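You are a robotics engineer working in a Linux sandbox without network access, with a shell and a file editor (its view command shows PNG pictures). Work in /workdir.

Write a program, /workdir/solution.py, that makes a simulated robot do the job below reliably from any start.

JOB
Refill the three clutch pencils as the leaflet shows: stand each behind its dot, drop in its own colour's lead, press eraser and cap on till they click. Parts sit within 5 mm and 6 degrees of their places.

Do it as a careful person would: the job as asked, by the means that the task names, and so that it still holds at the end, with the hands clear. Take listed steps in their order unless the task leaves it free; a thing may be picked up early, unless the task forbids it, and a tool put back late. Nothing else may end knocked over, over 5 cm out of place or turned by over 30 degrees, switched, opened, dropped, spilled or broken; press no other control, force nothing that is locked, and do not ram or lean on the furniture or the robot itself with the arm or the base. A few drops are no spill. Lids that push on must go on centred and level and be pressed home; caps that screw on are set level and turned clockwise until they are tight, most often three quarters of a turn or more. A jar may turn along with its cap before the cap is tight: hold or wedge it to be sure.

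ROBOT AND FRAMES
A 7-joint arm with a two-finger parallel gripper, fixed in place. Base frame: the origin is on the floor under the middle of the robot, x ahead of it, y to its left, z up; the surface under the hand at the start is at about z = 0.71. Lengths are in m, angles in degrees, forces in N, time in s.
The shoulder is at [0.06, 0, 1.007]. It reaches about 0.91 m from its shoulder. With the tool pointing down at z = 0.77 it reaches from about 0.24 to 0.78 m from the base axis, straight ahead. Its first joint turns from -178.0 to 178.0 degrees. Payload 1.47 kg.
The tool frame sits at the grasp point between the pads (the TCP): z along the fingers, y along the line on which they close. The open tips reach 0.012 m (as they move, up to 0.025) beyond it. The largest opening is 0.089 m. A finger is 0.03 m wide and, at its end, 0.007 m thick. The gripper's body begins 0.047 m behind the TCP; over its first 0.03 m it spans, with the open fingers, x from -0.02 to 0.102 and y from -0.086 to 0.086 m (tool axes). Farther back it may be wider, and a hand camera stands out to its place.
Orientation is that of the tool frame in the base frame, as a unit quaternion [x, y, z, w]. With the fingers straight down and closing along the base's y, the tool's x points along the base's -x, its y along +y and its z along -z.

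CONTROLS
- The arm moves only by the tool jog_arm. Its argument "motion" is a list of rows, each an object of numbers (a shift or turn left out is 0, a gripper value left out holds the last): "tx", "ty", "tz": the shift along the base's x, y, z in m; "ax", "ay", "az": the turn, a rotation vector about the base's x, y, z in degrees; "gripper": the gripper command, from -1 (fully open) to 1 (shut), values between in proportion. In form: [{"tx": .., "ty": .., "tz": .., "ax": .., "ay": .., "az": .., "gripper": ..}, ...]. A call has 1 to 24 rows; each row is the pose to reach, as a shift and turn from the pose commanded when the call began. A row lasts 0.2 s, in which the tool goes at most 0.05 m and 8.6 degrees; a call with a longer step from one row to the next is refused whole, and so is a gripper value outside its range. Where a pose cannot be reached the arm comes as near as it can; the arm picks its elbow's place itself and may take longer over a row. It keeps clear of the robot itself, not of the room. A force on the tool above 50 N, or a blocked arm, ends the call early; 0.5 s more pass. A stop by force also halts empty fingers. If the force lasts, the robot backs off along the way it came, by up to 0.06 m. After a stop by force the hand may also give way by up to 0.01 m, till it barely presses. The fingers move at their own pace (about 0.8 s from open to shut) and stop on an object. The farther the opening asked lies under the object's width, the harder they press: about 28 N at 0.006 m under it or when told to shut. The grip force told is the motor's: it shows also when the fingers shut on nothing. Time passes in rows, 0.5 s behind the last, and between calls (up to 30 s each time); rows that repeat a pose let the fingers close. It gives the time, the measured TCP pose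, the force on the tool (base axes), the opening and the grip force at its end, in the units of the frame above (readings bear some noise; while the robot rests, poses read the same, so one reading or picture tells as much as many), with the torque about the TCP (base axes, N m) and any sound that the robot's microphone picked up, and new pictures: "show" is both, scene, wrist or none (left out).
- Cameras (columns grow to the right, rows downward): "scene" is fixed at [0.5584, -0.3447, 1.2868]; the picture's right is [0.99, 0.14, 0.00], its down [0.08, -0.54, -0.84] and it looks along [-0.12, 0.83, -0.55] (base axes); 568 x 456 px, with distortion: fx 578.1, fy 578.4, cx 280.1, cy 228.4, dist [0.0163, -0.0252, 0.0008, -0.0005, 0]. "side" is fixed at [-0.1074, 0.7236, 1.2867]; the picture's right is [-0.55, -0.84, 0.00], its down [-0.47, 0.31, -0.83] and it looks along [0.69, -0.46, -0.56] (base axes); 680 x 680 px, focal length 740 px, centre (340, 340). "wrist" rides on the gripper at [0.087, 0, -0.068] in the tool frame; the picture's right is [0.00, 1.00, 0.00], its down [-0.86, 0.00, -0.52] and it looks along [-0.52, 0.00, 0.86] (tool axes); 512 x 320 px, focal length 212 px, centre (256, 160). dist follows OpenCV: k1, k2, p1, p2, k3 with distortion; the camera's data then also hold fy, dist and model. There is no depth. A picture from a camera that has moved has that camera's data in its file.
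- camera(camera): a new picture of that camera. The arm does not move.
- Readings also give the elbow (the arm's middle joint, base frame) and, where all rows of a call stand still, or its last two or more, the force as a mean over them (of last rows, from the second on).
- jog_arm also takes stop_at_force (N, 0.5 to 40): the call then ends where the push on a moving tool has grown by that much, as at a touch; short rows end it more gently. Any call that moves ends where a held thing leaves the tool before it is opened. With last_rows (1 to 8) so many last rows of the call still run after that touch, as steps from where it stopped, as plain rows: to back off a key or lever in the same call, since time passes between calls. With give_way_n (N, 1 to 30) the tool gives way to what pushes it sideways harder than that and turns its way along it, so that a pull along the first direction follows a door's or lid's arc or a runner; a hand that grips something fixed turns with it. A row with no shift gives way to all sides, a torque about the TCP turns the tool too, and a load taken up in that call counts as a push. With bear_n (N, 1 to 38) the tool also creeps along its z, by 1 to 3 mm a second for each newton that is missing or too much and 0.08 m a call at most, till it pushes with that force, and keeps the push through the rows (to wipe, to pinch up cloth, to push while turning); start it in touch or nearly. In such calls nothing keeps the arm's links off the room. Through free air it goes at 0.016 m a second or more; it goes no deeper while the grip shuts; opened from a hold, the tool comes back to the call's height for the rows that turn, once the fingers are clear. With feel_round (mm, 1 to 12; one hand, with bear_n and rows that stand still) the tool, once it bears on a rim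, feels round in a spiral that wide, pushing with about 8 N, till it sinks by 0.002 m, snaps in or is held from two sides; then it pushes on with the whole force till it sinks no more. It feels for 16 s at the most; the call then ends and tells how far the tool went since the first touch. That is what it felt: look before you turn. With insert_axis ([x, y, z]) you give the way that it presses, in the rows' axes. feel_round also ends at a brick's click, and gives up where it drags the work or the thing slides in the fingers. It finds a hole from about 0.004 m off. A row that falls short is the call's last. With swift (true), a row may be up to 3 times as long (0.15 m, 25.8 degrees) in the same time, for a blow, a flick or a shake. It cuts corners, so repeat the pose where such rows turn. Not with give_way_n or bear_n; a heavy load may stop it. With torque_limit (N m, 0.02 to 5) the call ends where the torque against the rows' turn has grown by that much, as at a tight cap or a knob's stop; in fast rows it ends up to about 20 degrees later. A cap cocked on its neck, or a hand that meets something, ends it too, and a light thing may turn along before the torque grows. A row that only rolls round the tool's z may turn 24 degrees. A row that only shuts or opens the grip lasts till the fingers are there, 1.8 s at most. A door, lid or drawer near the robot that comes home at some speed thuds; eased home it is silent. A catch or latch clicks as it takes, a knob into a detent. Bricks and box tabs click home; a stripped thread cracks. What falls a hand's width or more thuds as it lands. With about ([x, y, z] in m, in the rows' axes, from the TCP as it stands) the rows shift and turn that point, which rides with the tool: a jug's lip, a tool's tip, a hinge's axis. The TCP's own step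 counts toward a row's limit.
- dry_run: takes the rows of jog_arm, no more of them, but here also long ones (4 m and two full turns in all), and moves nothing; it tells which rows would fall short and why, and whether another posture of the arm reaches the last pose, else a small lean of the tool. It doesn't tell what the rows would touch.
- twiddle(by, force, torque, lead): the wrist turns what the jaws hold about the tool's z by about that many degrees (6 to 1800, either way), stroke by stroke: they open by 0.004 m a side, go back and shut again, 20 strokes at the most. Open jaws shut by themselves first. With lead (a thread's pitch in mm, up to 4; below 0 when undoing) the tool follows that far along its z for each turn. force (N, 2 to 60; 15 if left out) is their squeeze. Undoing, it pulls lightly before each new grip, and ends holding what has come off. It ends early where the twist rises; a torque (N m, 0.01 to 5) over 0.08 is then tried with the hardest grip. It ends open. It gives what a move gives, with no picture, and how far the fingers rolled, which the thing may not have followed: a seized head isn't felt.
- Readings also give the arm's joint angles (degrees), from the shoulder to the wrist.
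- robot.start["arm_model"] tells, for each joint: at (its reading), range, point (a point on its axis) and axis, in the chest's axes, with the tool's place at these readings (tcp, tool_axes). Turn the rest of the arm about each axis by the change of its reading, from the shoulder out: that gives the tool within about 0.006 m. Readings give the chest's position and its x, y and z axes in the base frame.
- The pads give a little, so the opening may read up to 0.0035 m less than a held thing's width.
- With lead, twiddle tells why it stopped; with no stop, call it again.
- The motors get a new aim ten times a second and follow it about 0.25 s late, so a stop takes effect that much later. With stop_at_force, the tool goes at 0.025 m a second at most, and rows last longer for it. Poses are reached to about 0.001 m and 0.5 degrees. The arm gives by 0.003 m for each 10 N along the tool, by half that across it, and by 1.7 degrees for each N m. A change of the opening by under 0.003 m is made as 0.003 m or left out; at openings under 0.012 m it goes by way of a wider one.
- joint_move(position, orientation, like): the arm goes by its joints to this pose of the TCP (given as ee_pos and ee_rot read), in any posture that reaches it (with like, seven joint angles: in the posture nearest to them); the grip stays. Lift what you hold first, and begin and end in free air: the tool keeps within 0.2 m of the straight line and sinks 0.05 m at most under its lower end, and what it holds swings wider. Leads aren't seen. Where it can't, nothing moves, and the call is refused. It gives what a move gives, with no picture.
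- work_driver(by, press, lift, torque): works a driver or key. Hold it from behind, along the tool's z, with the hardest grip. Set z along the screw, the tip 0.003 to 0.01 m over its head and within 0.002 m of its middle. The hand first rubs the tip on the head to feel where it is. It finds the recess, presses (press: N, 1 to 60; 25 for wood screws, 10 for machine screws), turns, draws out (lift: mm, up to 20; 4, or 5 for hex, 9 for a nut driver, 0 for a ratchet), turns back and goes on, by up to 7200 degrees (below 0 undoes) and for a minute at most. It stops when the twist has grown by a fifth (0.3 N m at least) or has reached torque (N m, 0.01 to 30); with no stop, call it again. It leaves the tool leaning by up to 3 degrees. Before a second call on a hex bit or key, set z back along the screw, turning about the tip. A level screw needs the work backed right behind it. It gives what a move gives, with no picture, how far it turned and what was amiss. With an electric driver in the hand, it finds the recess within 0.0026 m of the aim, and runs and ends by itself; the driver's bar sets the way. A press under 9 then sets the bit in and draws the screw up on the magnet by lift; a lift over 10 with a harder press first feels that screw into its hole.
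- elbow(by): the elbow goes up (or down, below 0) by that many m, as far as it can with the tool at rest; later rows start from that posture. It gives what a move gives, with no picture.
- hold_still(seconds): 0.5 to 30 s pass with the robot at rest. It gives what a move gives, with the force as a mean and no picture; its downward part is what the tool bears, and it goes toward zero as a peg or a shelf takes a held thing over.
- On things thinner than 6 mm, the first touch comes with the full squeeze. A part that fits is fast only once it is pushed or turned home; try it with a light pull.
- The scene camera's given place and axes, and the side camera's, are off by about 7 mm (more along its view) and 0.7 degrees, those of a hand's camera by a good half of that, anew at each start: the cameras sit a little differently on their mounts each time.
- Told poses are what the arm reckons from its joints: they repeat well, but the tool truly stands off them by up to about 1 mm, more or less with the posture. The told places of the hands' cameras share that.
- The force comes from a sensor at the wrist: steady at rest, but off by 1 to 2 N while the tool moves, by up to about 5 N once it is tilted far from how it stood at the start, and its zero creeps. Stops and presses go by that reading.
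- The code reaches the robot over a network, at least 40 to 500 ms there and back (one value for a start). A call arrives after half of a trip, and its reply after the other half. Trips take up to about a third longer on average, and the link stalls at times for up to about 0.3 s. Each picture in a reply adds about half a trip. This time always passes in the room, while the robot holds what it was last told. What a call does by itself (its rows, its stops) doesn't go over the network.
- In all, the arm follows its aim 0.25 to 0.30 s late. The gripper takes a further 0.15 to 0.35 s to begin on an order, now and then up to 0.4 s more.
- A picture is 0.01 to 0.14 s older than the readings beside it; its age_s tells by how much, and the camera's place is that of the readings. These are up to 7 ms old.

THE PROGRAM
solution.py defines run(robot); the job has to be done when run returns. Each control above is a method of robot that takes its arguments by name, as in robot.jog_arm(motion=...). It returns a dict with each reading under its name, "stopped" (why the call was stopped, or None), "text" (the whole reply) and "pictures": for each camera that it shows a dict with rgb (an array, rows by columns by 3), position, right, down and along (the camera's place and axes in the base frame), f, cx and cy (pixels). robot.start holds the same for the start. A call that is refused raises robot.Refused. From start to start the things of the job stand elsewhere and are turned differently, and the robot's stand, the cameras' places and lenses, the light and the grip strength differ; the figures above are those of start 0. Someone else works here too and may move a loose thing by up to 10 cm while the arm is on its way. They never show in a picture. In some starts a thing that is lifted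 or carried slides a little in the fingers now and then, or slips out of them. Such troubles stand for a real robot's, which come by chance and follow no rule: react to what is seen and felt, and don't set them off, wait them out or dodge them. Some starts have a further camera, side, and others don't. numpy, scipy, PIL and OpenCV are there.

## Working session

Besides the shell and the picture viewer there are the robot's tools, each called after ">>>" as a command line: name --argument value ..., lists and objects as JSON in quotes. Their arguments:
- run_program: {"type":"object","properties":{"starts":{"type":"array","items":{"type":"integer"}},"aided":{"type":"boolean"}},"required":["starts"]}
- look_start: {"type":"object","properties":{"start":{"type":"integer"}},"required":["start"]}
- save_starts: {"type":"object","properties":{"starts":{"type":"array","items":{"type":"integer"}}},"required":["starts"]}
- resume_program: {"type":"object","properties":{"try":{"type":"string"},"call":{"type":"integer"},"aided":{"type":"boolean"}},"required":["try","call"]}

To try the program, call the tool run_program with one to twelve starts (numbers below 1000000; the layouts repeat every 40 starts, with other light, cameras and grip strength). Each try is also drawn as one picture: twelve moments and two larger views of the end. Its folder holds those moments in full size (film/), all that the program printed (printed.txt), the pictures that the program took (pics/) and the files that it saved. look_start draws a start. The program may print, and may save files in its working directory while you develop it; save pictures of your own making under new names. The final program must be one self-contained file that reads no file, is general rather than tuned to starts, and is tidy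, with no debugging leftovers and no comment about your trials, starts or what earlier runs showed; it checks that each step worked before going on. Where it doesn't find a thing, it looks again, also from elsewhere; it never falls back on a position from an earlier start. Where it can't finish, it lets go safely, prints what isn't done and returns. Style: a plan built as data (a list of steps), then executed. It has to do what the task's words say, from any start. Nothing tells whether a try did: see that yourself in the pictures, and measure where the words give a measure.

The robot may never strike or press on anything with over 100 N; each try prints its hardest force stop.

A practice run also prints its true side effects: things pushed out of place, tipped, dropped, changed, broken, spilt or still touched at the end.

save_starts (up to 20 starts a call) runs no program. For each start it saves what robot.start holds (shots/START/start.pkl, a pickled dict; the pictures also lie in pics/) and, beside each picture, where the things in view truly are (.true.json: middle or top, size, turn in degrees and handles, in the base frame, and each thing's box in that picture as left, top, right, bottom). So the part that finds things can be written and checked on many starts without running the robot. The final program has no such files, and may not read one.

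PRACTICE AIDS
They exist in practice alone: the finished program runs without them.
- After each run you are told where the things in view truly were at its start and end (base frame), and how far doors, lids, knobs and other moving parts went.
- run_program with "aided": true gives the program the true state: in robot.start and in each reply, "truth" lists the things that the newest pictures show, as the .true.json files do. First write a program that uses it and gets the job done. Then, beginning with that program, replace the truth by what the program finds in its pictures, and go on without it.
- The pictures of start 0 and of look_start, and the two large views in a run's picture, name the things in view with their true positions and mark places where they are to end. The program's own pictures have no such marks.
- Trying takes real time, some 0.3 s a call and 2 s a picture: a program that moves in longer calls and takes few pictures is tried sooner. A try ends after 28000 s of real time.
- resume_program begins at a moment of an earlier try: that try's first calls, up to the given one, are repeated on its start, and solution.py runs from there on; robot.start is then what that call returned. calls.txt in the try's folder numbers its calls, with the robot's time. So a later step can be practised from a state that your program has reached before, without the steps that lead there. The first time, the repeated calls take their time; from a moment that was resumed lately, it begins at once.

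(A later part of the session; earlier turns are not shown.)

```bash
cd /workdir && cat src/g_worker.py
```

```text
from f_planner import *


# --------------------------------------------------------------------------- moving and looking

class Slipped(Trouble):
    """The part has left the fingers."""

    def __init__(self, part):
        super().__init__(f"{part} slipped out of the fingers")
        self.part = part


class Blocked(Trouble):
    """The hand didn't get to a station."""


class Missing(Trouble):
    """No search has shown the part."""


class Mover:
    """Takes the hand, and the part in it, from station to station."""

    def __init__(self, robot):
        self.arm, self.camera, self.scene = Arm(robot), Camera(robot.start), Scene()
        self.planner = Planner(robot.start, self.camera, self.scene)
        self.held, self.last_seen = None, {}

    @property
    def load(self):
        """The held part, in the world."""
        return self.held.posed(self.arm.pose.carrying(self.held.pose))

    @property
    def cloud(self):
        return self.planner.cloud(self.arm.opening, self.held)

    def check_hold(self):
        if self.held and self.arm.opening < 2 * MM:
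            lost, self.held = self.load, None
            self.last_seen[lost.kind, lost.colour] = lost.middle
            raise Slipped(lost)

    def move(self, pose, step=0.03, stop_at_force=None):
        stopped = self.arm.move(pose, step, stop_at_force)
        self.check_hold()
        return stopped

    def open(self, opening):
        if self.held or abs(self.arm.opening - opening) > 2 * MM:
            self.held = None
            self.arm.grip(opening)

    def rise(self):
        above = self.planner.above(self.arm.pose, self.cloud)
        if above.pos[2] > self.arm.pose.pos[2] + 0.04:
            self.move(self.arm.pose.shifted(UP * 0.03), 0.01)
        if above.pos[2] > self.arm.pose.pos[2] + 3 * MM:
            self.move(above)

    def give_up(self, station, why):
        self.planner.shunned.append(station.pose)
        raise Blocked(why)

    def swing(self, pose, posture):
        """One leg of a route; in short pieces where the robot finds no way for the whole of it."""
        if not self.arm.swing(pose, posture):
            postures = np.linspace(self.arm.joints, posture, 6)[1:]
            for piece, like in zip(self.planner.kinematics.forward(postures)[2][:-1] + [pose], postures):
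                if not self.arm.swing(piece, like):
                    self.move(piece)
                self.check_hold()
        self.check_hold()

    def arrive(self, station, pose):
        miss = self.arm.pose.seeing(pose)
        if length(miss.pos) > 0.01 or length(turn_vector(miss.rot)) > 5:
            self.give_up(station, "the arm found no way there")

    def travel(self, station):
        """Goes up, and over to the pose above the station."""
        self.rise()
        dev_drop(self, 0)  # dev
        way = self.planner.route(self.arm.joints, station.posture, self.cloud)
        for posture in way:
            self.swing(station.above if posture is way[-1] else self.planner.kinematics.forward(posture)[2][0], posture)
        dev_drop(self, 1)  # dev
        self.arrive(station, station.above)

    def carry(self, station):
        """Takes the held part to over the station, by a low way if there is one."""
        way = self.planner.low_way(self.arm.pose, self.arm.joints, station, self.cloud)
        log("  low way", len(way), way and way[-1].to_world(self.cloud)[:, 2].min() * 1000 - 710)  # dev
        if not way:
            return self.travel(station)
        self.move(way[0], 0.01)
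        self.arm.follow(way[1:])
        self.check_hold()
        return self.arrive(station, way[-1])

    def lower(self, station, pose, step=0.03):
        """Goes through free air to a pose near the station."""
        if length(pose.pos - self.arm.pose.pos) > MM:
            self.move(pose, step, 8)
        if length(pose.pos - self.arm.pose.pos) > 2.5 * MM:
            log("  short by", (pose.pos - self.arm.pose.pos) * 1000)  # dev
            self.give_up(station, "the hand met something or fell short")

    def shoot(self):
        rgb = self.arm.picture()
        self.check_hold()
        view = View(self.camera, rgb, self.arm.pose, self.arm.opening, self.held)
        dump(sys._getframe(1).f_code.co_name, view, self.scene.things, self.held)  # dev
        return view

    def shoot_from(self, stations):
        """Pictures from those of the stations that the hand gets to."""
        views = []
        for station in filter(None, stations):
            try:
                self.travel(station)
                self.open(WIDE_OPEN)
                self.lower(station, station.pose)
                views.append(self.shoot())
            except Trouble:
                log("  no view:", sys.exc_info()[1])  # dev
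                self.rise()
        return views

    def look(self, target, distance, angles, floor=0.02):
        """Pictures of the target from about those bearings (0 is from beyond it) and elevations."""
        outward = self.planner.outward(target)
        return self.shoot_from(self.planner.viewpoint(target, outward + side, height, distance, floor)
                               for side, height in angles)

    def look_round(self, target, turned=0):
        return self.look(np.r_[target[:2], self.scene.table + 0.03], 0.26,
                         ((110 + turned, 60), (180 + turned, 80), (-110 + turned, 60)), 0.12)

    def sweep(self, bearings, reach=0.45):
        """Pictures from high above the table."""
        foot = self.planner.kinematics.shoulder * [1, 1, 0]
        poses = [pose_with(self.camera.mount.pos, foot + heading(b) * reach + UP * (self.scene.table + 0.45), hand_axes(b, 40))
                 for b in bearings]
        return self.shoot_from(self.planner.station(pose, WIDE_OPEN)[1] for pose in poses)


# --------------------------------------------------------------------------- finding things

class Finder(Mover):
    """Keeps the scene up to date."""

    SWEEPS = ((45, 75, 15), (60, 30, 0, 90), (105, -15, -45))

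    def __init__(self, robot):
        super().__init__(robot)
        self.undisturbed, self.parked = [], None

    def find_fixtures(self):
        """Finds the stand, the leaflet and the rack from above; gives the views."""
        views = []
        for bearings in self.SWEEPS:
            views += self.sweep(bearings)
            found = {kind: bool(views) and self.scene.find_fixture(kind, views) for kind in ("stand", "leaflet", "rack")}
            if all(found.values()):
                break
        if not (found["stand"] and found["rack"]):
            raise Trouble("the stand or the rack isn't to be seen")
        return views

    def survey(self):
        scene = self.scene
        scene.things = []
        sweeps, stand = self.find_fixtures(), scene.get("stand")
        close = self.look(stand.at(0.056), 0.2, ((180, 60), (110, 55), (40, 70), (0, 90), (-40, 70), (-110, 55)), 0.115)
        exact, miss = calibrate(self.camera, sweeps + close, stand)
        log("calibrated", miss, (self.camera.mount.pos - self.camera.told_mount.pos) * 1000, exact.pose.pos * 1000)  # dev
        sweeps, close = ([View(self.camera, v.raw, v.tool, v.opening) for v in views] for views in (sweeps, close))
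        stand.pose, scene.table = exact.pose, exact.pose.pos[2]
        if miss > 0.6 or not scene.read_dots(close or sweeps):
            raise Trouble("the stand's dots aren't clear")
        scene.find_fixture("leaflet", sweeps)
        views = sweeps + self.look_round(scene.get("rack").pose.pos)
        scene.find_fixture("rack", views)
        for colour in COLOURS:
            scene.find_loose("pencil", colour, views)
        scene.add_rest()
        for kind, colour in list(product(("lead", "cap"), COLOURS)) + [("eraser", None)]:
            scene.find_parts(kind, colour, views)
        scene.map_table(views)
        self.undisturbed = [thing for thing in scene.things
                            if thing.kind in ("pencil", "lead") and thing.middle[2] > scene.table + 0.02]

    def search(self, kind, colour, effort):
        """Looks anew for a part: where it was last, then all over the table and from other sides."""
        log("  search", kind, colour, effort)  # dev
        places = [self.last_seen.get((kind, colour), self.scene.get("rack").pose.pos)]
        if effort:
            places += [thing.pose.pos for thing in self.scene.things if thing.kind in ("stand", "rack", "rest")]
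        views = self.sweep(self.SWEEPS[min(effort, 2) - 1]) if effort else []
        for place in places:
            views += self.look_round(place, 45 * effort)
        if effort == 1 and views:
            self.scene.find_fixture("rack", views)
        self.scene.find_parts(kind, colour, views)

    def confirm(self, part):
        """Whether a part is there, by close pictures unless it is a long one that hasn't left its holder."""
        if part in self.undisturbed:
            return True
        along = bearing(part.axis) - self.planner.outward(part.middle) if part.lying else 0
        if part.kind == "cap" and part.lying:
            views = self.look(part.middle, 0.12, ((along, 42), (along + 180, 42)))
        else:
            views = self.look(part.middle, 0.12 + LENGTH[part.kind], [(along + side, 70 if part.lying else 50) for side in (90, -90)])
        return bool(views) and self.scene.examine(part, views, part.axis * (part is self.parked))

    def miss(self, part):
        self.last_seen[part.kind, part.colour] = part.middle
        self.scene.forget(part)

    def locate(self, kind, colour):
        for effort in range(4):
            for part in self.scene.loose(kind, colour):
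                if self.confirm(part):
                    return part
                self.miss(part)
            if effort < 3:
                self.search(kind, colour, effort)
        raise Missing(f"no {colour or 'further'} {kind} is to be seen")


# --------------------------------------------------------------------------- taking things and laying them down

NUDGED = Slack((2.5, 2.5, 0.3), (1, 1, 5))
STANDING = Slack((0.7, 0.7, 0.5), (2, 2, 0))


def following(pose, old, new):
    """The hand's pose, shifted and turned about the vertical as the part has been."""
    height = (pose.to_world((0, 0, 0.02)) - old.pose.pos) @ old.axis
    spin = turn(UP, bearing(new.axis) - bearing(old.axis)) if old.lying else np.eye(3)
    return Pose(new.at(height) + spin @ (pose.pos - old.at(height)), spin @ pose.rot)


def between_pads(held, opening):
    """The part as the closing fingers have set it: in the middle, and square to them."""
    lengthwise = LENGTH[held.kind] < 0.04 and opening > (LENGTH[held.kind] + 2 * RADIUS[held.kind]) / 2
    axis = held.axis * ([0, 1, 0] if lengthwise else [1, 0, 1])
    height = LENGTH[held.kind] / 2 if lengthwise else np.clip(((0, 0, 0.02) - held.pose.pos) @ held.axis, 0, LENGTH[held.kind])
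    rot = shortest_turn(held.axis, axis) @ held.pose.rot
    return held.posed(pose_with((0, 0, height), held.at(height) * [1, 0, 1], rot))


class Handler(Finder):
    """Picks parts up, by way of a clear spot where they lie awkwardly."""

    def last_look(self, part, station):
        """Hovers over the part; gives the pose for taking it as it lies now."""
        hover = station.pose.shifted(UP * 0.03)
        roomy = self.planner.room(hover, self.planner.cloud(0.04), [part]) > 0
        self.open(max(0.04 * roomy, station.opening))
        self.lower(station, hover)
        views, others = [self.shoot()], self.scene.without(part)
        if not views[0].sees(part.middle[None], views[0].depth(others))[0]:
            log("  last look blind")  # dev
            return station.pose
        near, share = fit(part, views, others, NUDGED, (6, 4, 3, 2))
        merit = 0.3 * share + 0.7 * likeness(near, views, others)
        log("  last look", share, merit, (near.middle - part.middle) * 1000, wrap(bearing(near.axis) - bearing(part.axis)) * part.lying)  # dev
        if merit < 0.3 or length(near.middle - part.middle) > 5 * MM:
            self.miss(part)
            raise Trouble(f"{part} isn't where it was")
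        pose, part.pose = following(station.pose, part, near), near.pose
        return pose

    def pick(self, part, station):
        self.travel(station)
        pose = self.last_look(part, station)
        self.open(station.opening)
        self.lower(station, pose.shifted(UP * 0.016))
        self.lower(station, pose.shifted(UP * 0.004), 0.002)
        ground = self.scene.ground(part.middle)
        if pose.to_world(self.cloud)[:, 2].min() < ground + 1.2 * MM:
            touched = self.move(pose.shifted(UP * -0.003), MM, 2.5)
            error = touched * (pose.to_world(self.cloud)[:, 2].min() - ground + self.arm.pose.pos[2] - pose.pos[2])
            log("  touch", touched, error * 1000, (self.arm.pose.pos - pose.pos) * 1000)  # dev
            if error > 2 * MM:
                self.give_up(station, f"the fingers came down on something beside {part}")
            part.pose = part.pose.shifted(UP * error)
        else:
            self.lower(station, pose, MM)
        self.arm.grip(0.0)
        log("  gripped", part, self.arm.opening * 1000, (self.arm.pose.pos - pose.pos) * 1000)  # dev
        if self.arm.opening < 2 * RADIUS[part.kind] - 3.7 * MM:
            self.open(station.opening)
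            self.miss(part)
            raise Trouble(f"the fingers missed {part}")
        self.held = between_pads(part.posed(self.arm.pose.seeing(part.pose)), self.arm.opening)
        self.scene.forget(part)

    def park(self):
        """Lays the held part down on bare table."""
        station = self.planner.parking(self.held, self.arm.opening, self.arm.pose.pos)
        if not station:
            raise Trouble(f"there is no room to lay {self.held} down")
        log("  park at", station.pose.pos * 1000)  # dev
        self.carry(station)
        self.move(station.pose.shifted(UP * 0.008), 0.005, 5)
        if not self.move(station.pose.shifted(UP * -0.006), MM, 2.5):
            self.give_up(station, "there is no table under the hand")
        part = self.load
        self.open(station.opening)
        middle = np.r_[part.middle[:2], self.scene.table + RADIUS[part.kind]]
        self.parked = part.posed(lying_pose(part.kind, middle, bearing(part.axis)))
        self.scene.things.insert(0, self.parked)
        self.rise()

    def fetch(self, kind, colour, seat, ignore):
        """Takes a part so that it can be set in at the seat."""
        for _ in range(3):
            part = self.locate(kind, colour)
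            fitting = self.planner.fitting_grasp(part, seat, ignore)
            station = fitting or self.planner.spare_grasp(part)
            if not station:
                self.scene.things = self.scene.without(part) + [part]
                raise Trouble(f"the fingers have no room at {part}")
            log("  grasp", part, "fitting" if fitting else "spare", "lean %.0f" % upright_lean(part.posed(station.pose.seeing(part.pose))), station.opening * 1000, station.posture.round())  # dev
            self.pick(part, station)
            if fitting and abs(self.held.axis[1]) < 0.5:
                return
            self.park()
        raise Trouble(f"{part} can't be taken the right way round")


# --------------------------------------------------------------------------- putting the pencils together

@dataclass
class Joint:
    """How a part goes in: from what depth on it has entered, how deep it is taken, and how far off it still enters."""
    entered: float
    depth: float
    play: float


JOINTS = {"pencil": Joint(15 * MM, 44 * MM, 2.5 * MM), "lead": Joint(10 * MM, 38 * MM, 2 * MM),
          "eraser": Joint(3.5 * MM, 6 * MM, 1.2 * MM), "cap": Joint(6 * MM, 24 * MM, 1.5 * MM)}
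# Where to try for the opening, in steps of the play: toward the camera, which sees depth worst, and across.
TRIES = ((0, 0), (1, 0), (-1, 0), (0, 1), (0, -1), (2, 0), (-2, 0), (1.3, 1.3), (-1.3, -1.3), (1.3, -1.3), (-1.3, 1.3))
PRESSES = (5, 10, 17, 25, 33, 40)
# A held part's ends tell most about its pose; its width, a doubtful sign of its distance, counts in a second round.
HOLD_TRUSTS = ((0.003, 0.3), (1.0, 1.0))


class Fitter(Handler):
    """Brings parts into their places."""

    def __init__(self, robot):
        super().__init__(robot)
        self.pencils, self.target, self.stand_in_doubt = {}, None, False

    def mouth(self, kind, hole):
        """The middle of the opening that a part of the kind goes into; for a cap, of the eraser's top."""
        if kind == "pencil":
            return self.scene.on_stand(hole)
        return self.pencils[hole].top + UP * (kind == "cap") * (LENGTH["eraser"] - JOINTS["eraser"].depth)

    def seat(self, kind, hole):
        return self.mouth(kind, hole) - UP * JOINTS[kind].depth

    def stack(self, hole):
        """The parts that are already in or on the pencil's place."""
        return [thing for thing in self.scene.fitted if length((thing.middle - self.scene.on_stand(hole))[:2]) < 0.02]

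    def find_stand_again(self):
        """Sets the pose of the stand, and of all that is in it, by new pictures."""
        old = self.scene.get("stand")
        if not self.scene.find_fixture("stand", self.sweep(self.SWEEPS[0]) + self.look_round(old.pose.pos)):
            raise Trouble("the stand isn't to be seen")
        stand = self.scene.get("stand")
        stand.pose = fit(stand, self.look_round(stand.pose.pos, 45), [], ON_TABLE, (4, 3, 2))[0].pose
        log("  stand moved", (stand.pose.pos - old.pose.pos) * 1000)  # dev
        for thing in self.scene.fitted:
            thing.pose = stand.pose.carrying(old.pose.seeing(thing.pose))
        self.stand_in_doubt = False

    def hovers(self, station, mouth):
        """A pose over the opening, two for pictures beside that, and whether these show the opening past the hand."""
        _, aside, ahead = station.pose.rot.T
        points, blank, blind = np.array([mouth, mouth - UP * 0.015]), np.zeros(self.camera.rays.shape), None
        for back, height in product((0, 0.03, 0.06, 0.1), (0.012, 0.02, 0.03, 0.045, 0.07)):
            over = station.pose.shifted(UP * (JOINTS[self.held.kind].depth + height))
            sides = [over.shifted(way * 0.022 * aside - back * ahead) for way in (1, -1)]
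            if all(self.planner.room(pose, self.cloud) > 2 * MM and self.planner.reaches(pose) for pose in sides + [over]):
                views = [View(self.camera, blank, side, self.arm.opening, self.held) for side in sides]
                if all(view.sees(points, view.depth([])).all() for view in views):
                    log("  hover", back * 1000, height * 1000)  # dev
                    return over, sides, True
                blind = blind or (over, sides, False)
        return blind or self.give_up(station, "the hand has no room over the opening")

    def settle_hold(self, views, trust):
        """Sets the pose of the held part, which may have slid between the pads, by the views."""
        held = Thing(self.held.kind, self.held.colour or "any", self.held.pose)
        pads = held.at(((0, 0, 0.02) - held.pose.pos) @ held.axis)
        frame = np.column_stack([np.cross((0, 1, 0), held.axis), (0, 1, 0), held.axis])
        near, share = fit(held, [view.from_tool() for view in views], [], Slack((0.7, 0.4, 2), (0.4, 2, 0), frame),
                          (12, 8, 5, 3, 2), pads, trust)
        log("  in hand", share, "tip", (near.pose.pos - held.pose.pos) @ frame * 1000, "lean", upright_lean(near) - upright_lean(held))  # dev
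        if share > 0.3:
            self.held = self.held.posed(near.pose)

    def aim(self, station, hole, trust):
        """Sets the pose of the held part and the target under it, by pictures from either side."""
        self.target, views = self.mouth(self.held.kind, hole), []
        over, sides, shown = self.hovers(station, self.target)
        for side in sides:
            self.lower(station, side)
            views.append(self.shoot())
        self.settle_hold(views, trust)
        if shown:
            base = self.scene.get("stand") if self.held.kind == "pencil" else self.pencils[hole]
            near, share = fit(base, views, self.scene.without(base), STANDING, pivot=base.at(0.022))
            shift = near.pose.to_world(base.pose.to_local(self.target)) - self.target
            log("  base", share, "moved", shift * 1000, "off hole", (self.target + shift - self.scene.on_stand(hole)) * 1000)  # dev
            if share < 0.2 or length(shift) > 6 * MM:
                self.stand_in_doubt = True
                raise Trouble(f"{base} isn't where it was")
            self.target = self.target + shift * (share > 0.45)
        self.lower(station, over)

    def depth(self):
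        """How far the lower end of the held part is under the target."""
        return self.target[2] - self.load.pose.pos[2]

    def at_depth(self, depth):
        return self.arm.pose.shifted(UP * (self.depth() - depth))

    def tap(self, station):
        """Feels for the opening with the lower end of the held part; tells whether that has gone in."""
        joint, side = JOINTS[self.held.kind], bearing(np.cross(station.pose.rot[:, 1], -UP))
        rot, clear, clicks = hand_axes(side, upright_lean(self.held)), 3 * MM + joint.play, self.arm.clicks
        for toward, aside in TRIES:
            spot = self.target + joint.play * (toward * heading(side) + aside * heading(side + 90))
            pose = pose_with(self.held.pose.pos, spot, rot)
            self.move(pose.shifted(UP * clear), 0.004, 4)
            self.move(pose.shifted(UP * -(joint.entered + 2 * MM)), MM, 2.5)
            log("  tap", toward, aside, "depth", self.depth() * 1000, "off", (self.load.pose.pos - spot)[:2] * 1000)  # dev
            if self.depth() > joint.entered or self.arm.clicks > clicks:
                return True
            clear = max(clear, 3 * MM - self.depth())
            self.move(self.at_depth(-clear), 0.004)
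        return False

    def enter(self, hole):
        """Brings the lower end of the held part into its opening."""
        rounds = list(HOLD_TRUSTS)
        for _ in range(5):
            station = rounds and self.planner.setting(self.held, self.seat(self.held.kind, hole), self.stack(hole))[1]
            if not station:
                break
            log("  setting", station.posture.round(), "side %.0f" % bearing(np.cross(station.pose.rot[:, 1], -UP)))  # dev
            try:
                self.travel(station)
                self.aim(station, hole, rounds[0])
            except Blocked:
                log("  blocked:", sys.exc_info()[1])  # dev
                continue
            if self.tap(station):
                return
            self.planner.shunned.append(station.pose)
            rounds.pop(0)
        if not rounds:
            self.stand_in_doubt = True
            self.held = self.held.reversed() if self.held.kind == "cap" else self.held
        raise Trouble(f"{self.held} doesn't go in")

    def put_in(self, kind, colour, hole, finish):
        """Fetches a part, enters it, finishes the stroke and lets go.

        A part that slips out over its opening may have landed in it, and is left to the step's own check; a lead, which
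        can't be seen in there, only if it had already entered.
        """
        if self.stand_in_doubt:
            self.find_stand_again()
        self.fetch(kind, colour, self.seat(kind, hole), self.stack(hole))
        try:
            self.enter(hole)
            finish()
            part = self.load
            log("  released at depth", self.depth() * 1000)  # dev
        except Slipped as slip:
            part, off = slip.part, slip.part.pose.pos - self.mouth(kind, hole)
            if length(off[:2]) > 0.012 or (kind == "lead" and off[2] > -MM):
                raise
            print(slip)
        self.open(2 * RADIUS[kind] + 12 * MM)
        return part

    def press(self, home, clicks):
        """Pushes ever harder toward the pose till there has been a further click, or nothing is under the hand."""
        for force in PRESSES:
            if self.arm.clicks > clicks or not self.move(home.shifted(UP * -(5 + 0.4 * force) * MM), MM, force):
                break
            log("  press", force, (self.arm.pose.pos - home.pos) * 1000)  # dev

    def push_from_above(self, part, clicks):
        """Feels for the part's top with the shut fingertips, and presses on it."""
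        poses = [(0.0, pose_with((0, 0, fingertip(0)), part.top, hand_axes(side, 0))) for side in range(0, 360, 15)]
        stack = [thing for thing in self.scene.things if thing.distance(part.top[None]) < 0.015]
        station = cheapest(poses, lambda pose: self.planner.station(pose, 0.0, None, stack))[1]
        if not station:
            raise Trouble("the fingers have no room to press")
        self.travel(station)
        self.open(0.0)
        if not self.move(station.pose.shifted(UP * -2 * MM), 1.5 * MM, 2.5):
            self.last_seen[part.kind, part.colour] = part.middle
            raise Trouble(f"{part} isn't on the pencil")
        self.press(station.pose, clicks)

    def seen_in_place(self, part, views):
        """The part as the views show it about where it should stand, or None."""
        others = self.scene.without(part)
        near, share = fit(part, views, others, STANDING, pivot=part.at(0.022))
        log("  in place?", part, share, likeness(near, views, others), (near.top - part.top) * 1000)  # dev
        return near if 0.3 * share + 0.7 * likeness(near, views, others) > 0.4 else None


class Worker(Fitter):
    """Does the steps of the plan."""

    def add(self, part):
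        self.scene.things.append(part)
        self.scene.fitted.append(part)

    def look_at_top(self, part):
        return self.look(part.top, 0.17, ((130, 40), (-130, 40))) or self.look_round(part.top)

    def stand_pencil(self, kind, hole):
        def finish():
            self.move(self.at_depth(JOINTS[kind].depth - 4 * MM), 0.003, 5)
            self.move(self.arm.pose.shifted(UP * -0.008), MM, 3)

        self.put_in(kind, self.scene.dots[hole], hole, finish)
        pencil = Thing(kind, self.scene.dots[hole], Pose(self.seat(kind, hole), np.eye(3)))
        self.scene.things.append(pencil)
        views = self.look_at_top(pencil)
        self.scene.forget(pencil)
        self.pencils[hole] = self.seen_in_place(pencil, views)
        if not self.pencils[hole]:
            raise Trouble(f"{pencil} doesn't stand in its hole")
        self.add(self.pencils[hole])

    def drop_lead(self, kind, hole):
        lead = self.put_in(kind, self.scene.dots[hole], hole, lambda: self.move(self.at_depth(JOINTS[kind].depth), 0.002, 3))
        self.move(self.arm.pose.shifted(UP * 0.02), 0.01)
        left = likeness(lead, [self.shoot()], self.scene.things)
        log("  lead left", left)  # dev
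        if left > 0.5:
            raise Trouble(f"{lead} sticks out of its pencil")

    def press_on(self, kind, hole):
        colour, clicks = self.scene.dots[hole] if kind == "cap" else None, self.arm.clicks
        self.put_in(kind, colour, hole, lambda: self.press(self.at_depth(JOINTS[kind].depth), clicks))
        part = Thing(kind, colour, Pose(self.seat(kind, hole), np.eye(3)))
        if self.arm.clicks == clicks:
            self.push_from_above(part, clicks)
        if self.arm.clicks == clicks:
            raise Trouble(f"{part} doesn't click")
        self.add(part)

    def look_over(self):
        caps = [thing for thing in self.scene.fitted if thing.kind == "cap"]
        views = [view for cap in caps[:1] for view in self.look_at_top(cap)]
        for cap in caps:
            if not self.seen_in_place(cap, views) and not self.seen_in_place(cap, self.look_at_top(cap)):
                raise Trouble(f"{cap} isn't to be seen on its pencil")

    def tidy_up(self):
        """Lays down what the hand holds, if need be right under it, and takes the hand clear."""
        for _ in range(4):
            try:
                if self.held:
                    self.park()
            except Trouble:
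                log("  tidy:", sys.exc_info()[1])  # dev
                continue
        if self.held:
            self.arm.move(self.arm.pose.shifted(UP * -0.3), 0.005, 3)
            self.last_seen[self.held.kind, self.held.colour] = self.load.middle
            self.open(self.arm.opening + 0.01)
        self.rise()
```

```bash
cd /workdir && cat tmp/lg.py tmp/dl.py tmp/rv.py; ls runs/027_start112; cat src/devlog.py; cat src/h_plan.py
```

```text
import sys,re,glob
a=[x for x in sys.argv[1:] if x[0]!='-']; v='-v' in sys.argv
d=sorted(glob.glob('/workdir/runs/*_start'+a[0]))[-1] if '_' not in a[0] else '/workdir/runs/'+a[0]
t0,t1=(float(a[1]),float(a[2])) if len(a)>2 else (0,1e9)
for l in open(d+'/log.txt'):
    m=re.match(r' *([\d.]+) (.*)',l)
    if not m or not t0<=float(m[1])<=t1: continue
    b=m[2].strip()
    if b[0]=='.' and 'heard' not in b and not v: continue
    if b.startswith('view') and not v and '-w' not in sys.argv: continue
    b=re.sub(r',? ?"joints allow.*?\]','',b); b=re.sub(r"stopped in row \d+: the force on the tool changed.*got","F",b); b=re.sub(' +',' ',b).replace('the ','')
    print('%.0f'%float(m[1]),b[:150])
import sys,glob,pickle; sys.path.insert(0,'/workdir/tmp'); sys.path.insert(0,'/workdir/src')
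from draw import *
from h_plan import *
np.set_printoptions(suppress=True,precision=1,linewidth=200)
def load(s):
    d=sorted(glob.glob('/workdir/runs/*_start%s'%s))[-1] if '_' not in str(s) else '/workdir/runs/'+s
    st,m,g,D=pickle.load(open(d+'/dump.pkl','rb')); cam=Camera(st); cam.mount=Pose(*m); cam.gains=g
    mk=lambda t:t and Thing(t[0],t[1],Pose(*t[2]))
    for r in D:
        r['held']=mk(r['held']); r['things']=[mk(t) for t in r['things']]
        r['view']=View(cam,r['rgb'],Pose(*r['tool']),r['opening'],r['held'])
    return st,cam,D
NAME={'pencil':'clutch pencil','lead':'colour lead','eraser':'eraser plug','cap':'push cap'}
def truth(r,t):
    C=[x for x in r['truth'] or [] if x['name']==NAME[t.kind]]
    return min(C,key=lambda x:length(x['centre']-t.middle)) if C else None
import sys,glob,re
for s in sys.argv[1:]:
    d=sorted(glob.glob('/workdir/runs/*_start'+s))[-1]; L=open(d+'/log.txt').read().splitlines()
    taps=[];out=[];step='';low=[]
    for l in L:
        w=l.split()
        if 'STEP' in l: step=' '.join(w[2:-2]); step=next((k for k in('lead','eraser','cap','stand') if k in step),'')[:1]; taps.append([step,0])
        if ' tap ' in l: taps[-1][1]+=1
        if 'low way' in l: low.append(w[-1][:3])
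        if any(k in l for k in('TROUBLE','blocked','no view','blind','short by','tidy','passed its limit')): out.append(' '.join(w)[:70])
    print(s,'taps',' '.join(k+str(n) for k,n in taps if k),'| low',*low,'|',' ; '.join(out)[:500])
calls.txt
dump.pkl
film
film.png
log.txt
pics
printed.txt
solution.py
import sys,time,pickle,os
import numpy as np
np.set_printoptions(suppress=True,precision=1,linewidth=200)
_F=[None]; NOW=[0.0]; DUMP=[]; CALLS=[-1]; TRUTH=[None]
def log(*a):
    if _F[0] is None: _F[0]=open('log.txt' if '/runs/' in os.getcwd() else '/dev/null','w')
    print('%6.1f'%NOW[0],*['%.2f'%x if isinstance(x,(float,np.floating)) else x for x in a],file=_F[0],flush=True)
    if os.environ.get('V'): print(*a)
def log_reply(r):
    NOW[0]=r['time']; CALLS[0]+=1; TRUTH[0]=r.get('truth')
    odd={k:v for k,v in r.items() if v is not None and k not in ('time','ee_pos','ee_rot','force','moment','opening','gripper_force','joint angles','elbow','chest position','chest axes','text','pictures','arm_model','truth','mean force','stops so far',"joints allow a turn about the tool's z of")}
    st=odd.pop('stopped',None)
    if st and 'by as much as was asked' not in st: odd['stopped']=st[:70]
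    log('      !' if odd else '      .',CALLS[0],odd or '','STOP' if st else '','F',np.array(r['force']),'p',np.array(r['ee_pos'])*1000,'op %.1f'%(r['opening']*1000))
def dump(tag,view,things,held=None):
    DUMP.append(dict(tag=tag,truth=TRUTH[0],time=NOW[0],rgb=view.raw,tool=T(view.tool),opening=view.opening,things=[(t.kind,t.colour,T(t.pose)) for t in things],held=held and (held.kind,held.colour,T(held.pose))))
    log('    view',len(DUMP)-1,tag,'call',CALLS[0])
def save_dump(start,camera):
    if '/runs/' in os.getcwd(): pickle.dump((start,T(camera.mount),camera.gains,DUMP),open('dump.pkl','wb'))
def T(p): return (p.pos,p.rot)

DROP={('pencil','pink'):(0,0.06,-0.06),('pencil','green'):(1,0.03,0.02),('lead','blue'):(0,-0.05,0.03),('lead','green'):(1,0.03,0.03),('cap','pink'):(1,0,0),('eraser',None):(1,0,0)}
def dev_drop(w,when):
    if TRUTH[0] is not None and w.held and DROP.get((w.held.kind,w.held.colour),[9])[0]==when:
        _,x,y=DROP.pop((w.held.kind,w.held.colour)); log('DEVDROP',w.held)
        if x: w.arm.move(w.arm.pose.shifted(np.array([x,y,0])))
        w.arm.grip(0.03); w.arm.grip(0.0); w.check_hold()
from g_worker import *


# --------------------------------------------------------------------------- the plan

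@dataclass
class Step:
    text: str
    action: object
    kind: str = None
    hole: int = None


# The middle hole comes first, while the hand has room on both sides of it.
HOLES = {1: "middle", 0: "left", 2: "right"}
STAGES = (("stand the {} pencil behind its dot", Worker.stand_pencil, "pencil"),
          ("drop the lead into the {} pencil", Worker.drop_lead, "lead"),
          ("press an eraser into the {} pencil", Worker.press_on, "eraser"),
          ("press the cap onto the {} pencil", Worker.press_on, "cap"))
PLAN = [Step("find the things", Worker.survey),
        *(Step(text.format(name), action, kind, hole) for text, action, kind in STAGES for hole, name in HOLES.items()),
        Step("look the pencils over", Worker.look_over)]
ATTEMPTS = 6


def attempt(worker, step):
    """Does a step, again if need be; tells whether it worked."""
    worker.planner.shunned = []
    for _ in range(ATTEMPTS):
        log("STEP", step.text, "cpu %.0f" % time.process_time())  # dev
        try:
            step.action(worker, *((step.kind, step.hole) if step.kind else ()))
            return True
        except Trouble as trouble:
            print(f"{step.text}: {trouble}")
            log("TROUBLE", trouble)  # dev
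            worker.tidy_up()
            if isinstance(trouble, Missing):
                break
    return False


def run(robot):
    worker, undone = Worker(robot), []
    try:  # dev
        execute(worker, undone)  # dev
    finally:  # dev
        log("END cpu %.0f" % time.process_time()); save_dump(robot.start, worker.camera)  # dev
def execute(worker, undone):  # dev
    for step in PLAN:
        if any(failed.hole in (None, step.hole) for failed in undone) or not attempt(worker, step):
            undone.append(step)
    worker.tidy_up()
    print("Not done: " + "; ".join(step.text for step in undone) if undone else "All three pencils are refilled.")
```

```bash
cd /workdir && cat runs/027_start112/printed.txt; python3 tmp/lg.py 112 -w | grep -n -A70 "STEP press cap onto right" | head -120; tail -3 runs/027_start112/log.txt
```

```text
press the cap onto the left pencil: the pink cap slipped out of the fingers
press the cap onto the left pencil: the fingers have no room at the pink cap
press the cap onto the left pencil: no pink cap is to be seen
Not done: press the cap onto the left pencil
295:1307 STEP press cap onto right pencil cpu 44
296-1316 view 111 shoot_from call 583
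297-1329 view 112 shoot_from call 588
298-1329 examine green cap 0.81 [554.2 223.3 735.4] yaw 128 z 1.00 rw 0.50
299-1329 grasp green cap fitting lean 15 28.13 [ 32. 8. -11. 119. 16. 42. -50.]
300-1345 view 113 last_look call 594
301-1345 last look 0.55 0.61 [-0.1 0.1 -0. ] -0.00
302-1354 gripped green cap 14.00 [1.1 0.6 0.2]
303-1354 setting [ 49. 20. -2. 103. -15. 48. 56.] side 0
304-1361 hover 0 12.00
305-1364 view 114 aim call 604
306-1368 view 115 aim call 606
307-1368 in hand 0.63 tip [ 0.5 0.1 -1.2] lean 1.87
308-1368 base 0.49 moved [ 0.9 0.7 -0.2] off hole [ 0.2 0.8 91.5]
309-1374 tap 0 0 depth 7.86 off [0.3 0.4]
310-1379 ! 610 {'stopped in row 21': "force on tool changed by as much as was asked; commanded pose now lies on row's line, as far along as tool got"} STOP F [
311-1379 press 5 [0.3 1. 1. ]
312-1383 ! 611 {'heard': 'snap', 'stopped in row 11': "force on tool changed by as much as was asked; commanded pose now lies on row's line, as far along as to
313-1383 press 10 [-0.2 0.1 -0.3]
314-1383 released at depth 24.25
315-1384 STEP look pencils over cpu 45
316-1394 view 116 shoot_from call 617
317-1400 view 117 shoot_from call 619
318-1400 in place? blue cap 0.58 0.80 [0.2 0.1 0.3]
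319-1400 in place? green cap 0.59 0.86 [0.5 0.2 0.4]
320-1400 END cpu 45
1400.2   in place? the blue cap 0.58 0.80 [0.2 0.1 0.3]
1400.2   in place? the green cap 0.59 0.86 [0.5 0.2 0.4]
1400.2 END cpu 45
```

```bash
cd /workdir && cat src/e_world.py
```

```text
from e_vision import *


# --------------------------------------------------------------------------- the things on the table

TABLE = 0.71
WORK_AREA = np.array([0.45, 0.35, TABLE]), 0.6
MAP_CELL = 4 * MM
ON_TABLE = Slack((8, 8, 0.5), (0.05, 0.05, 4))
LOOSE = Slack((5, 5, 0.5), (2.5, 2.5, 15))
SEATED = Slack((1, 1, 0.7), (2, 2, 0))


def lying_pose(kind, middle, yaw):
    return Pose(middle - heading(yaw) * LENGTH[kind] / 2, np.column_stack([heading(yaw + 90), UP, heading(yaw)]))


def map_cells(points):
    return ((points - WORK_AREA[0] + WORK_AREA[1])[:, :2] / MAP_CELL).astype(np.int32)


def nearest_views(views, point, others, count=4):
    seeing = [view for view in views if view.sees(point[None], view.depth(others))[0]]
    return sorted(seeing or views, key=lambda view: length(view.pose.pos - point))[:count]


def hollowness(view, cap):
    """Above 0 where the end at the cap's origin looks open: dark in the light that the paint absorbs, and rimmed."""
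    out = unit(np.cross(cap.axis, np.cross(view.pose.pos - cap.middle, cap.axis)))

    def colour(heights, angles, radii):
        points = [cap.at(h * MM) + turn(cap.axis, a) @ out * r * MM for h, a, r in product(heights, angles, radii)]
        return np.median(sample(view.rgb, view.project(np.array(points))), 0) + 2

    sides, absorbed = (75, 90, 105, 255, 270, 285), 1 if cap.colour == "pink" else 0
    dark = colour([0], range(0, 360, 30), (2, 3.5)) / colour((7, 12, 16, 21), (-30, -10, 10, 30), [7])
    rimmed = colour([0], sides, (2.5, 3.5)).sum() / colour([0], sides, [5.5]).sum()
    return math.log(0.2 / (dark[absorbed] * rimmed ** 2))


def right_way(thing, views, others):
    """Above 0 where a pencil's dark grip or a cap's mouth is at the end that its pose says, else below 0."""
    verdict = 0.0
    for way, sign in ((thing, 1), (thing.reversed(), -1)):
        if thing.kind == "pencil":
            grip, barrel = (pencil.pose.to_world(np.outer((0.03, 0.04, 0.05), UP)) for pencil in (way, way.reversed()))
            signs = [np.median(sample(view.hsv[2], view.project(barrel))) / (np.median(sample(view.hsv[2], view.project(grip))) + 1) - 1
                     for view in views if view.sees(np.vstack([grip, barrel]), view.depth(others)).all()]
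        elif thing.kind == "cap":
            signs = [0.35 * hollowness(view, way) for view in views
                     if 0.4 < unit(way.middle - view.pose.pos) @ way.axis < 0.93
                     and view.sees(np.array([way.at(0), way.middle + UP * RADIUS["cap"]]), view.depth(others)).all()]
        else:
            signs = []
        verdict += sign * np.clip(np.median(signs), -0.5, 0.5) if signs else 0.0
    return verdict


class Scene:
    """Where the things are, as the pictures have shown."""

    def __init__(self):
        self.things, self.table = [], TABLE
        self.dots, self.fitted, self.margins = [], [], np.ones((1, 1))

    def get(self, kind, colour=None):
        return next((thing for thing in self.things if (thing.kind, thing.colour) == (kind, colour)), None)

    def loose(self, kind, colour):
        return [thing for thing in self.without(*self.fitted) if (thing.kind, thing.colour) == (kind, colour)]

    def without(self, *things):
        return [thing for thing in self.things if thing not in things]

    def forget(self, *things):
        self.things = self.without(*things)

    def ground(self, point):
        """The height of the table or plate under the point."""
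        heights = [self.table]
        for thing in self.things:
            if thing.kind in ("stand", "rack", "rest"):
                corners = thing.pieces[0].corners
                if np.all(np.abs(thing.pose.to_local(point)[:2]) < corners.max(0)[:2]):
                    heights.append(thing.pose.pos[2] + corners[:, 2].max())
        return max(heights)

    def find_fixture(self, kind, views):
        others = [thing for thing in self.things if thing.kind in FIXTURES and thing.kind != kind]
        poses = [Pose(UP * self.table, turn(UP, yaw)) for yaw in range(0, 360, 4)]
        score, thing = Search(views, others, *WORK_AREA, 3 * MM).find(kind, None, poses)[0]
        thing, share = fit(thing, views, others, ON_TABLE)
        if score < 0.3 or share < 0.25:
            return False
        self.things = self.without(self.get(kind)) + [thing]
        return True

    def on_stand(self, hole, row=HOLE_ROW):
        return self.get("stand").pose.to_world(np.array([50 * (hole - 1), row, 56]) * MM)

    def read_dots(self, views):
        """Sets the colour of the dot in front of each hole; tells whether all three are plain to see."""
        dots = np.array([self.on_stand(hole, DOT_ROW) for hole in range(3)])
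        seen = {colour: np.median([sample(view.shade(colour), view.project(dots)) for view in views], 0) for colour in COLOURS}
        self.dots = max(permutations(COLOURS), key=lambda order: sum(seen[c][hole] for hole, c in enumerate(order)))
        return all(seen[colour][hole] > 0.3 for hole, colour in enumerate(self.dots))

    def add_rest(self):
        """The rest is under the pencils that lie well above the table."""
        pencils = [thing for thing in self.things if thing.kind == "pencil" and thing.middle[2] > self.table + 0.02]
        if pencils:
            nose = -unit(sum(pencil.axis * np.sign(pencil.axis @ pencils[0].axis) for pencil in pencils))
            middle = np.mean([pencil.at(66 * MM) for pencil in pencils], 0)
            self.things.append(Thing("rest", None, Pose(np.r_[middle[:2], self.table], turn(UP, bearing(nose)))))

    def map_table(self, views):
        """Notes how far each point of the table is from its edge and from things that aren't of the job."""
        search = Search(views, self.things, *WORK_AREA, MAP_CELL)
        known = cv2.medianBlur((search.plane("wood", self.table) > 0.3).astype(np.uint8), 3)
        for thing in self.things:
            foot = cv2.convexHull(map_cells(thing.pose.to_world(thing.corners)))
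            cv2.polylines(cv2.fillConvexPoly(known, foot, 1), [foot], True, 1, 6)
        self.margins = cv2.distanceTransform(known, cv2.DIST_L2, 5) * MAP_CELL

    def margin(self, points):
        """The least distance from the table's edge and from unknown things of those points that are low over it."""
        cells = np.clip(map_cells(points[points[:, 2] < self.table + 0.1]), 0, len(self.margins) - 1)
        return float(self.margins[cells[:, 1], cells[:, 0]].min(initial=1.0))

    def resting_poses(self, kind):
        """The ways in which a loose part may rest: the height of the ground under it, and its poses."""
        def lying(level):
            step = {"pencil": 6, "lead": 4}.get(kind, 20)
            return [lying_pose(kind, UP * (level + RADIUS[kind]), yaw) for yaw in range(0, 180, step)]

        table, rack, rest, stand = self.table + np.array([0, 11, 6, 56]) * MM
        ways = [(level, lying(level)) for level in (table, rack, rest, stand)]
        if kind == "pencil":
            return [(rest, lying(table + 21 * MM))] + ways if self.get("rest") else [(table, lying(table + 21 * MM))]
        if kind == "eraser":
            return ways[:3] + [(table, [Pose(UP * (table + LENGTH[kind]), np.diag([-1.0, 1.0, -1.0]))])]
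        return ways + [(level, [Pose(UP * level, np.eye(3))]) for level in (table, rack)]

    def bears(self, thing, level):
        """Whether the ground under the thing is at that level."""
        return any(abs(self.ground(thing.middle + 3 * MM * heading(a)) - level) < 3 * MM for a in range(0, 360, 60))

    def racked(self, kind, colour):
        """A part of the kind in each of the rack's places for it."""
        y, z = {"lead": (50, 11), "eraser": (0, 5), "cap": (-50, 11)}[kind]
        return [Thing(kind, colour, Pose(self.get("rack").pose.to_world(np.array([x, y, z]) * MM), np.eye(3)))
                for x in (-45, 0, 45)]

    def places(self, kind, colour, views, others, middle, reach, cell, count):
        """The likeliest places of a loose part, best first, each with the best guesses of how it rests there."""
        search = Search(views, others, middle, reach, cell, ("leaflet", "stand") if kind == "eraser" else ("leaflet",))
        found, places = [], []
        for level, poses in self.resting_poses(kind):
            found += [(score, thing) for score, thing in search.find(kind, colour, poses, count)
                      if score > 0.25 and self.bears(thing, level)]
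        if kind != "pencil":
            near = [thing for thing in self.racked(kind, colour) if length((thing.middle - middle)[:2]) < reach]
            found += [(1.0, thing) for thing in near if likeness(thing, views, others) > 0.25]
        for _, thing in sorted(found, key=lambda pair: -pair[0]):
            place = next((p for p in places if length(p[0].middle - thing.middle) < 3 * MM + LENGTH[kind] / 2), None)
            if place:
                place.append(thing)
            else:
                places.append([thing])
        return [place[:4] for place in places[:count]]

    def judge(self, guesses, views, others, likely_axis=(0, 0, 0)):
        """The merit and the fitted pose of the guess that looks best, either way round."""
        results = []
        for guess in guesses:
            for way in (guess, guess.reversed()) if guess.lying or guess.kind == "cap" else (guess,):
                way, share = fit(way, views, others, LOOSE)
                merit = 0.3 * share + 0.7 * likeness(way, views, others)
                sense = right_way(way, views, others) + 0.2 * (min(way.axis[2], 0) + way.axis @ likely_axis)
                results.append((merit + 0.3 * sense, merit, way))
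        return max(results, key=lambda result: result[0])[1:]

    def find_loose(self, kind, colour, views, count=1):
        """Adds up to that many parts of the kind that the views show."""
        places = self.places(kind, colour, views, self.things, *WORK_AREA, 2 * MM, 3 * count)
        judged = [self.judge(place, nearest_views(views, place[0].middle, self.things), self.things) for place in places]
        log("  loose", kind, colour, *["%.2f %s z%.0f" % (m, (t.middle * 1000).round(), t.axis[2]) for m, t in judged if m > 0.3])  # dev
        self.things += [thing for merit, thing in sorted(judged, key=lambda pair: -pair[0])[:count] if merit > 0.4]

    def find_parts(self, kind, colour, views):
        """Adds the loose parts of the kind and colour that the views show; of erasers, the doubtful ones too."""
        if kind == "lead":
            tubes = self.racked(kind, colour)
            near = nearest_views(views, tubes[1].top, self.things)
            lead, share = max((fit(tube, near, self.things, SEATED) for tube in tubes), key=lambda pair: pair[1])
            if share > 0.35:
                return self.things.append(lead)
        return self.find_loose(kind, colour, views, 4 if kind == "eraser" else 1)

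    def examine(self, thing, views, likely_axis):
        """Sets the pose of a loose part by close views; tells whether it is still there."""
        others = self.without(thing)
        places = self.places(thing.kind, thing.colour, views, others, thing.middle, LENGTH[thing.kind] / 2 + 0.03, MM, 2)
        merit, near = self.judge([thing] + [guess for place in places for guess in place], views, others, likely_axis)
        if merit > 0.45:
            thing.pose = near.pose
        log("  examine", thing, merit, thing.middle * 1000, "yaw %.0f z %.2f" % (bearing(thing.axis), thing.axis[2]), "rw", right_way(thing, views, others))  # dev
        return merit > 0.45
```

```bash
cd /workdir && python3 tmp/lg.py 112 -w | grep -A45 -m1 "STEP press cap onto left"
```

```text
918 STEP press cap onto left pencil cpu 24
932 view 65 shoot_from call 397
946 view 66 shoot_from call 402
946 examine pink cap 0.86 [617.9 159.8 735.4] yaw 78 z 1.00 rw 0.50
946 grasp pink cap fitting lean 16 28.16 [ 24. 14. -11. 111. 16. 43. -42.]
962 view 67 last_look call 408
962 last look 0.77 0.81 [ 0.1 -0.2 -0. ] -0.00
971 gripped pink cap 13.20 [ 0.4 0.4 -0.6]
971 setting [ 43. 4. 8. 124. -19. 44. 64.] side 0
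975 ! 416 {'heard': 'thud, thud', 'stopped': 'held thing left tool; commanded pose is now measured o'} STOP F [-0.7 0.1 1.2] p [613.3 155.3 918.7] op 0.0
977 ! 417 {'heard': 'thud'} F [-0.6 0. 1.2] p [613.3 155.3 918.8] op 0.0
977 TROUBLE pink cap slipped out of fingers
977 STEP press cap onto left pencil cpu 24
977 search cap pink 0
984 view 68 shoot_from call 421
993 view 69 shoot_from call 425
997 view 70 shoot_from call 428
997 loose cap pink 0.49 [404. 370. 773.] z-0
1009 view 71 shoot_from call 432
1021 view 72 shoot_from call 437
1021 examine pink cap 0.47 [417.6 360. 772.7] yaw -125 z -0.00 rw 0.00
1021 TROUBLE fingers have no room at pink cap
1032 STEP press cap onto left pencil cpu 34
1042 view 73 shoot_from call 442
1054 view 74 shoot_from call 447
1054 examine pink cap 0.17 [417.6 360. 772.7] yaw -125 z -0.00 rw -0.50
1054 search cap pink 0
1063 view 75 shoot_from call 452
1068 view 76 shoot_from call 456
1076 view 77 shoot_from call 459
1076 loose cap pink 0.39 [417. 356. 772.] z-0
1076 search cap pink 1
1083 view 78 shoot_from call 462
1086 view 79 shoot_from call 464
1086 refused it found no way there; nothing moved [ 40. -41.1 33.5 150.2 45.8 31.1 -33.5] [-21. -41.5 34.3 150.2 46.6 31.4 -34. ]
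1092 refused it found no way there; nothing moved [ -7. -40.7 32.6 150.3 44.5 30.6 -32.5] [-21. -41.5 34.3 150.2 46.6 31.4 -34. ]
1095 view 80 shoot_from call 470
1100 view 81 shoot_from call 473
1110 view 82 shoot_from call 477
1115 view 83 shoot_from call 480
1123 view 84 shoot_from call 484
1133 view 85 shoot_from call 488
1138 view 86 shoot_from call 491
1146 view 87 shoot_from call 495
1156 view 88 shoot_from call 499
1162 view 89 shoot_from call 502
```

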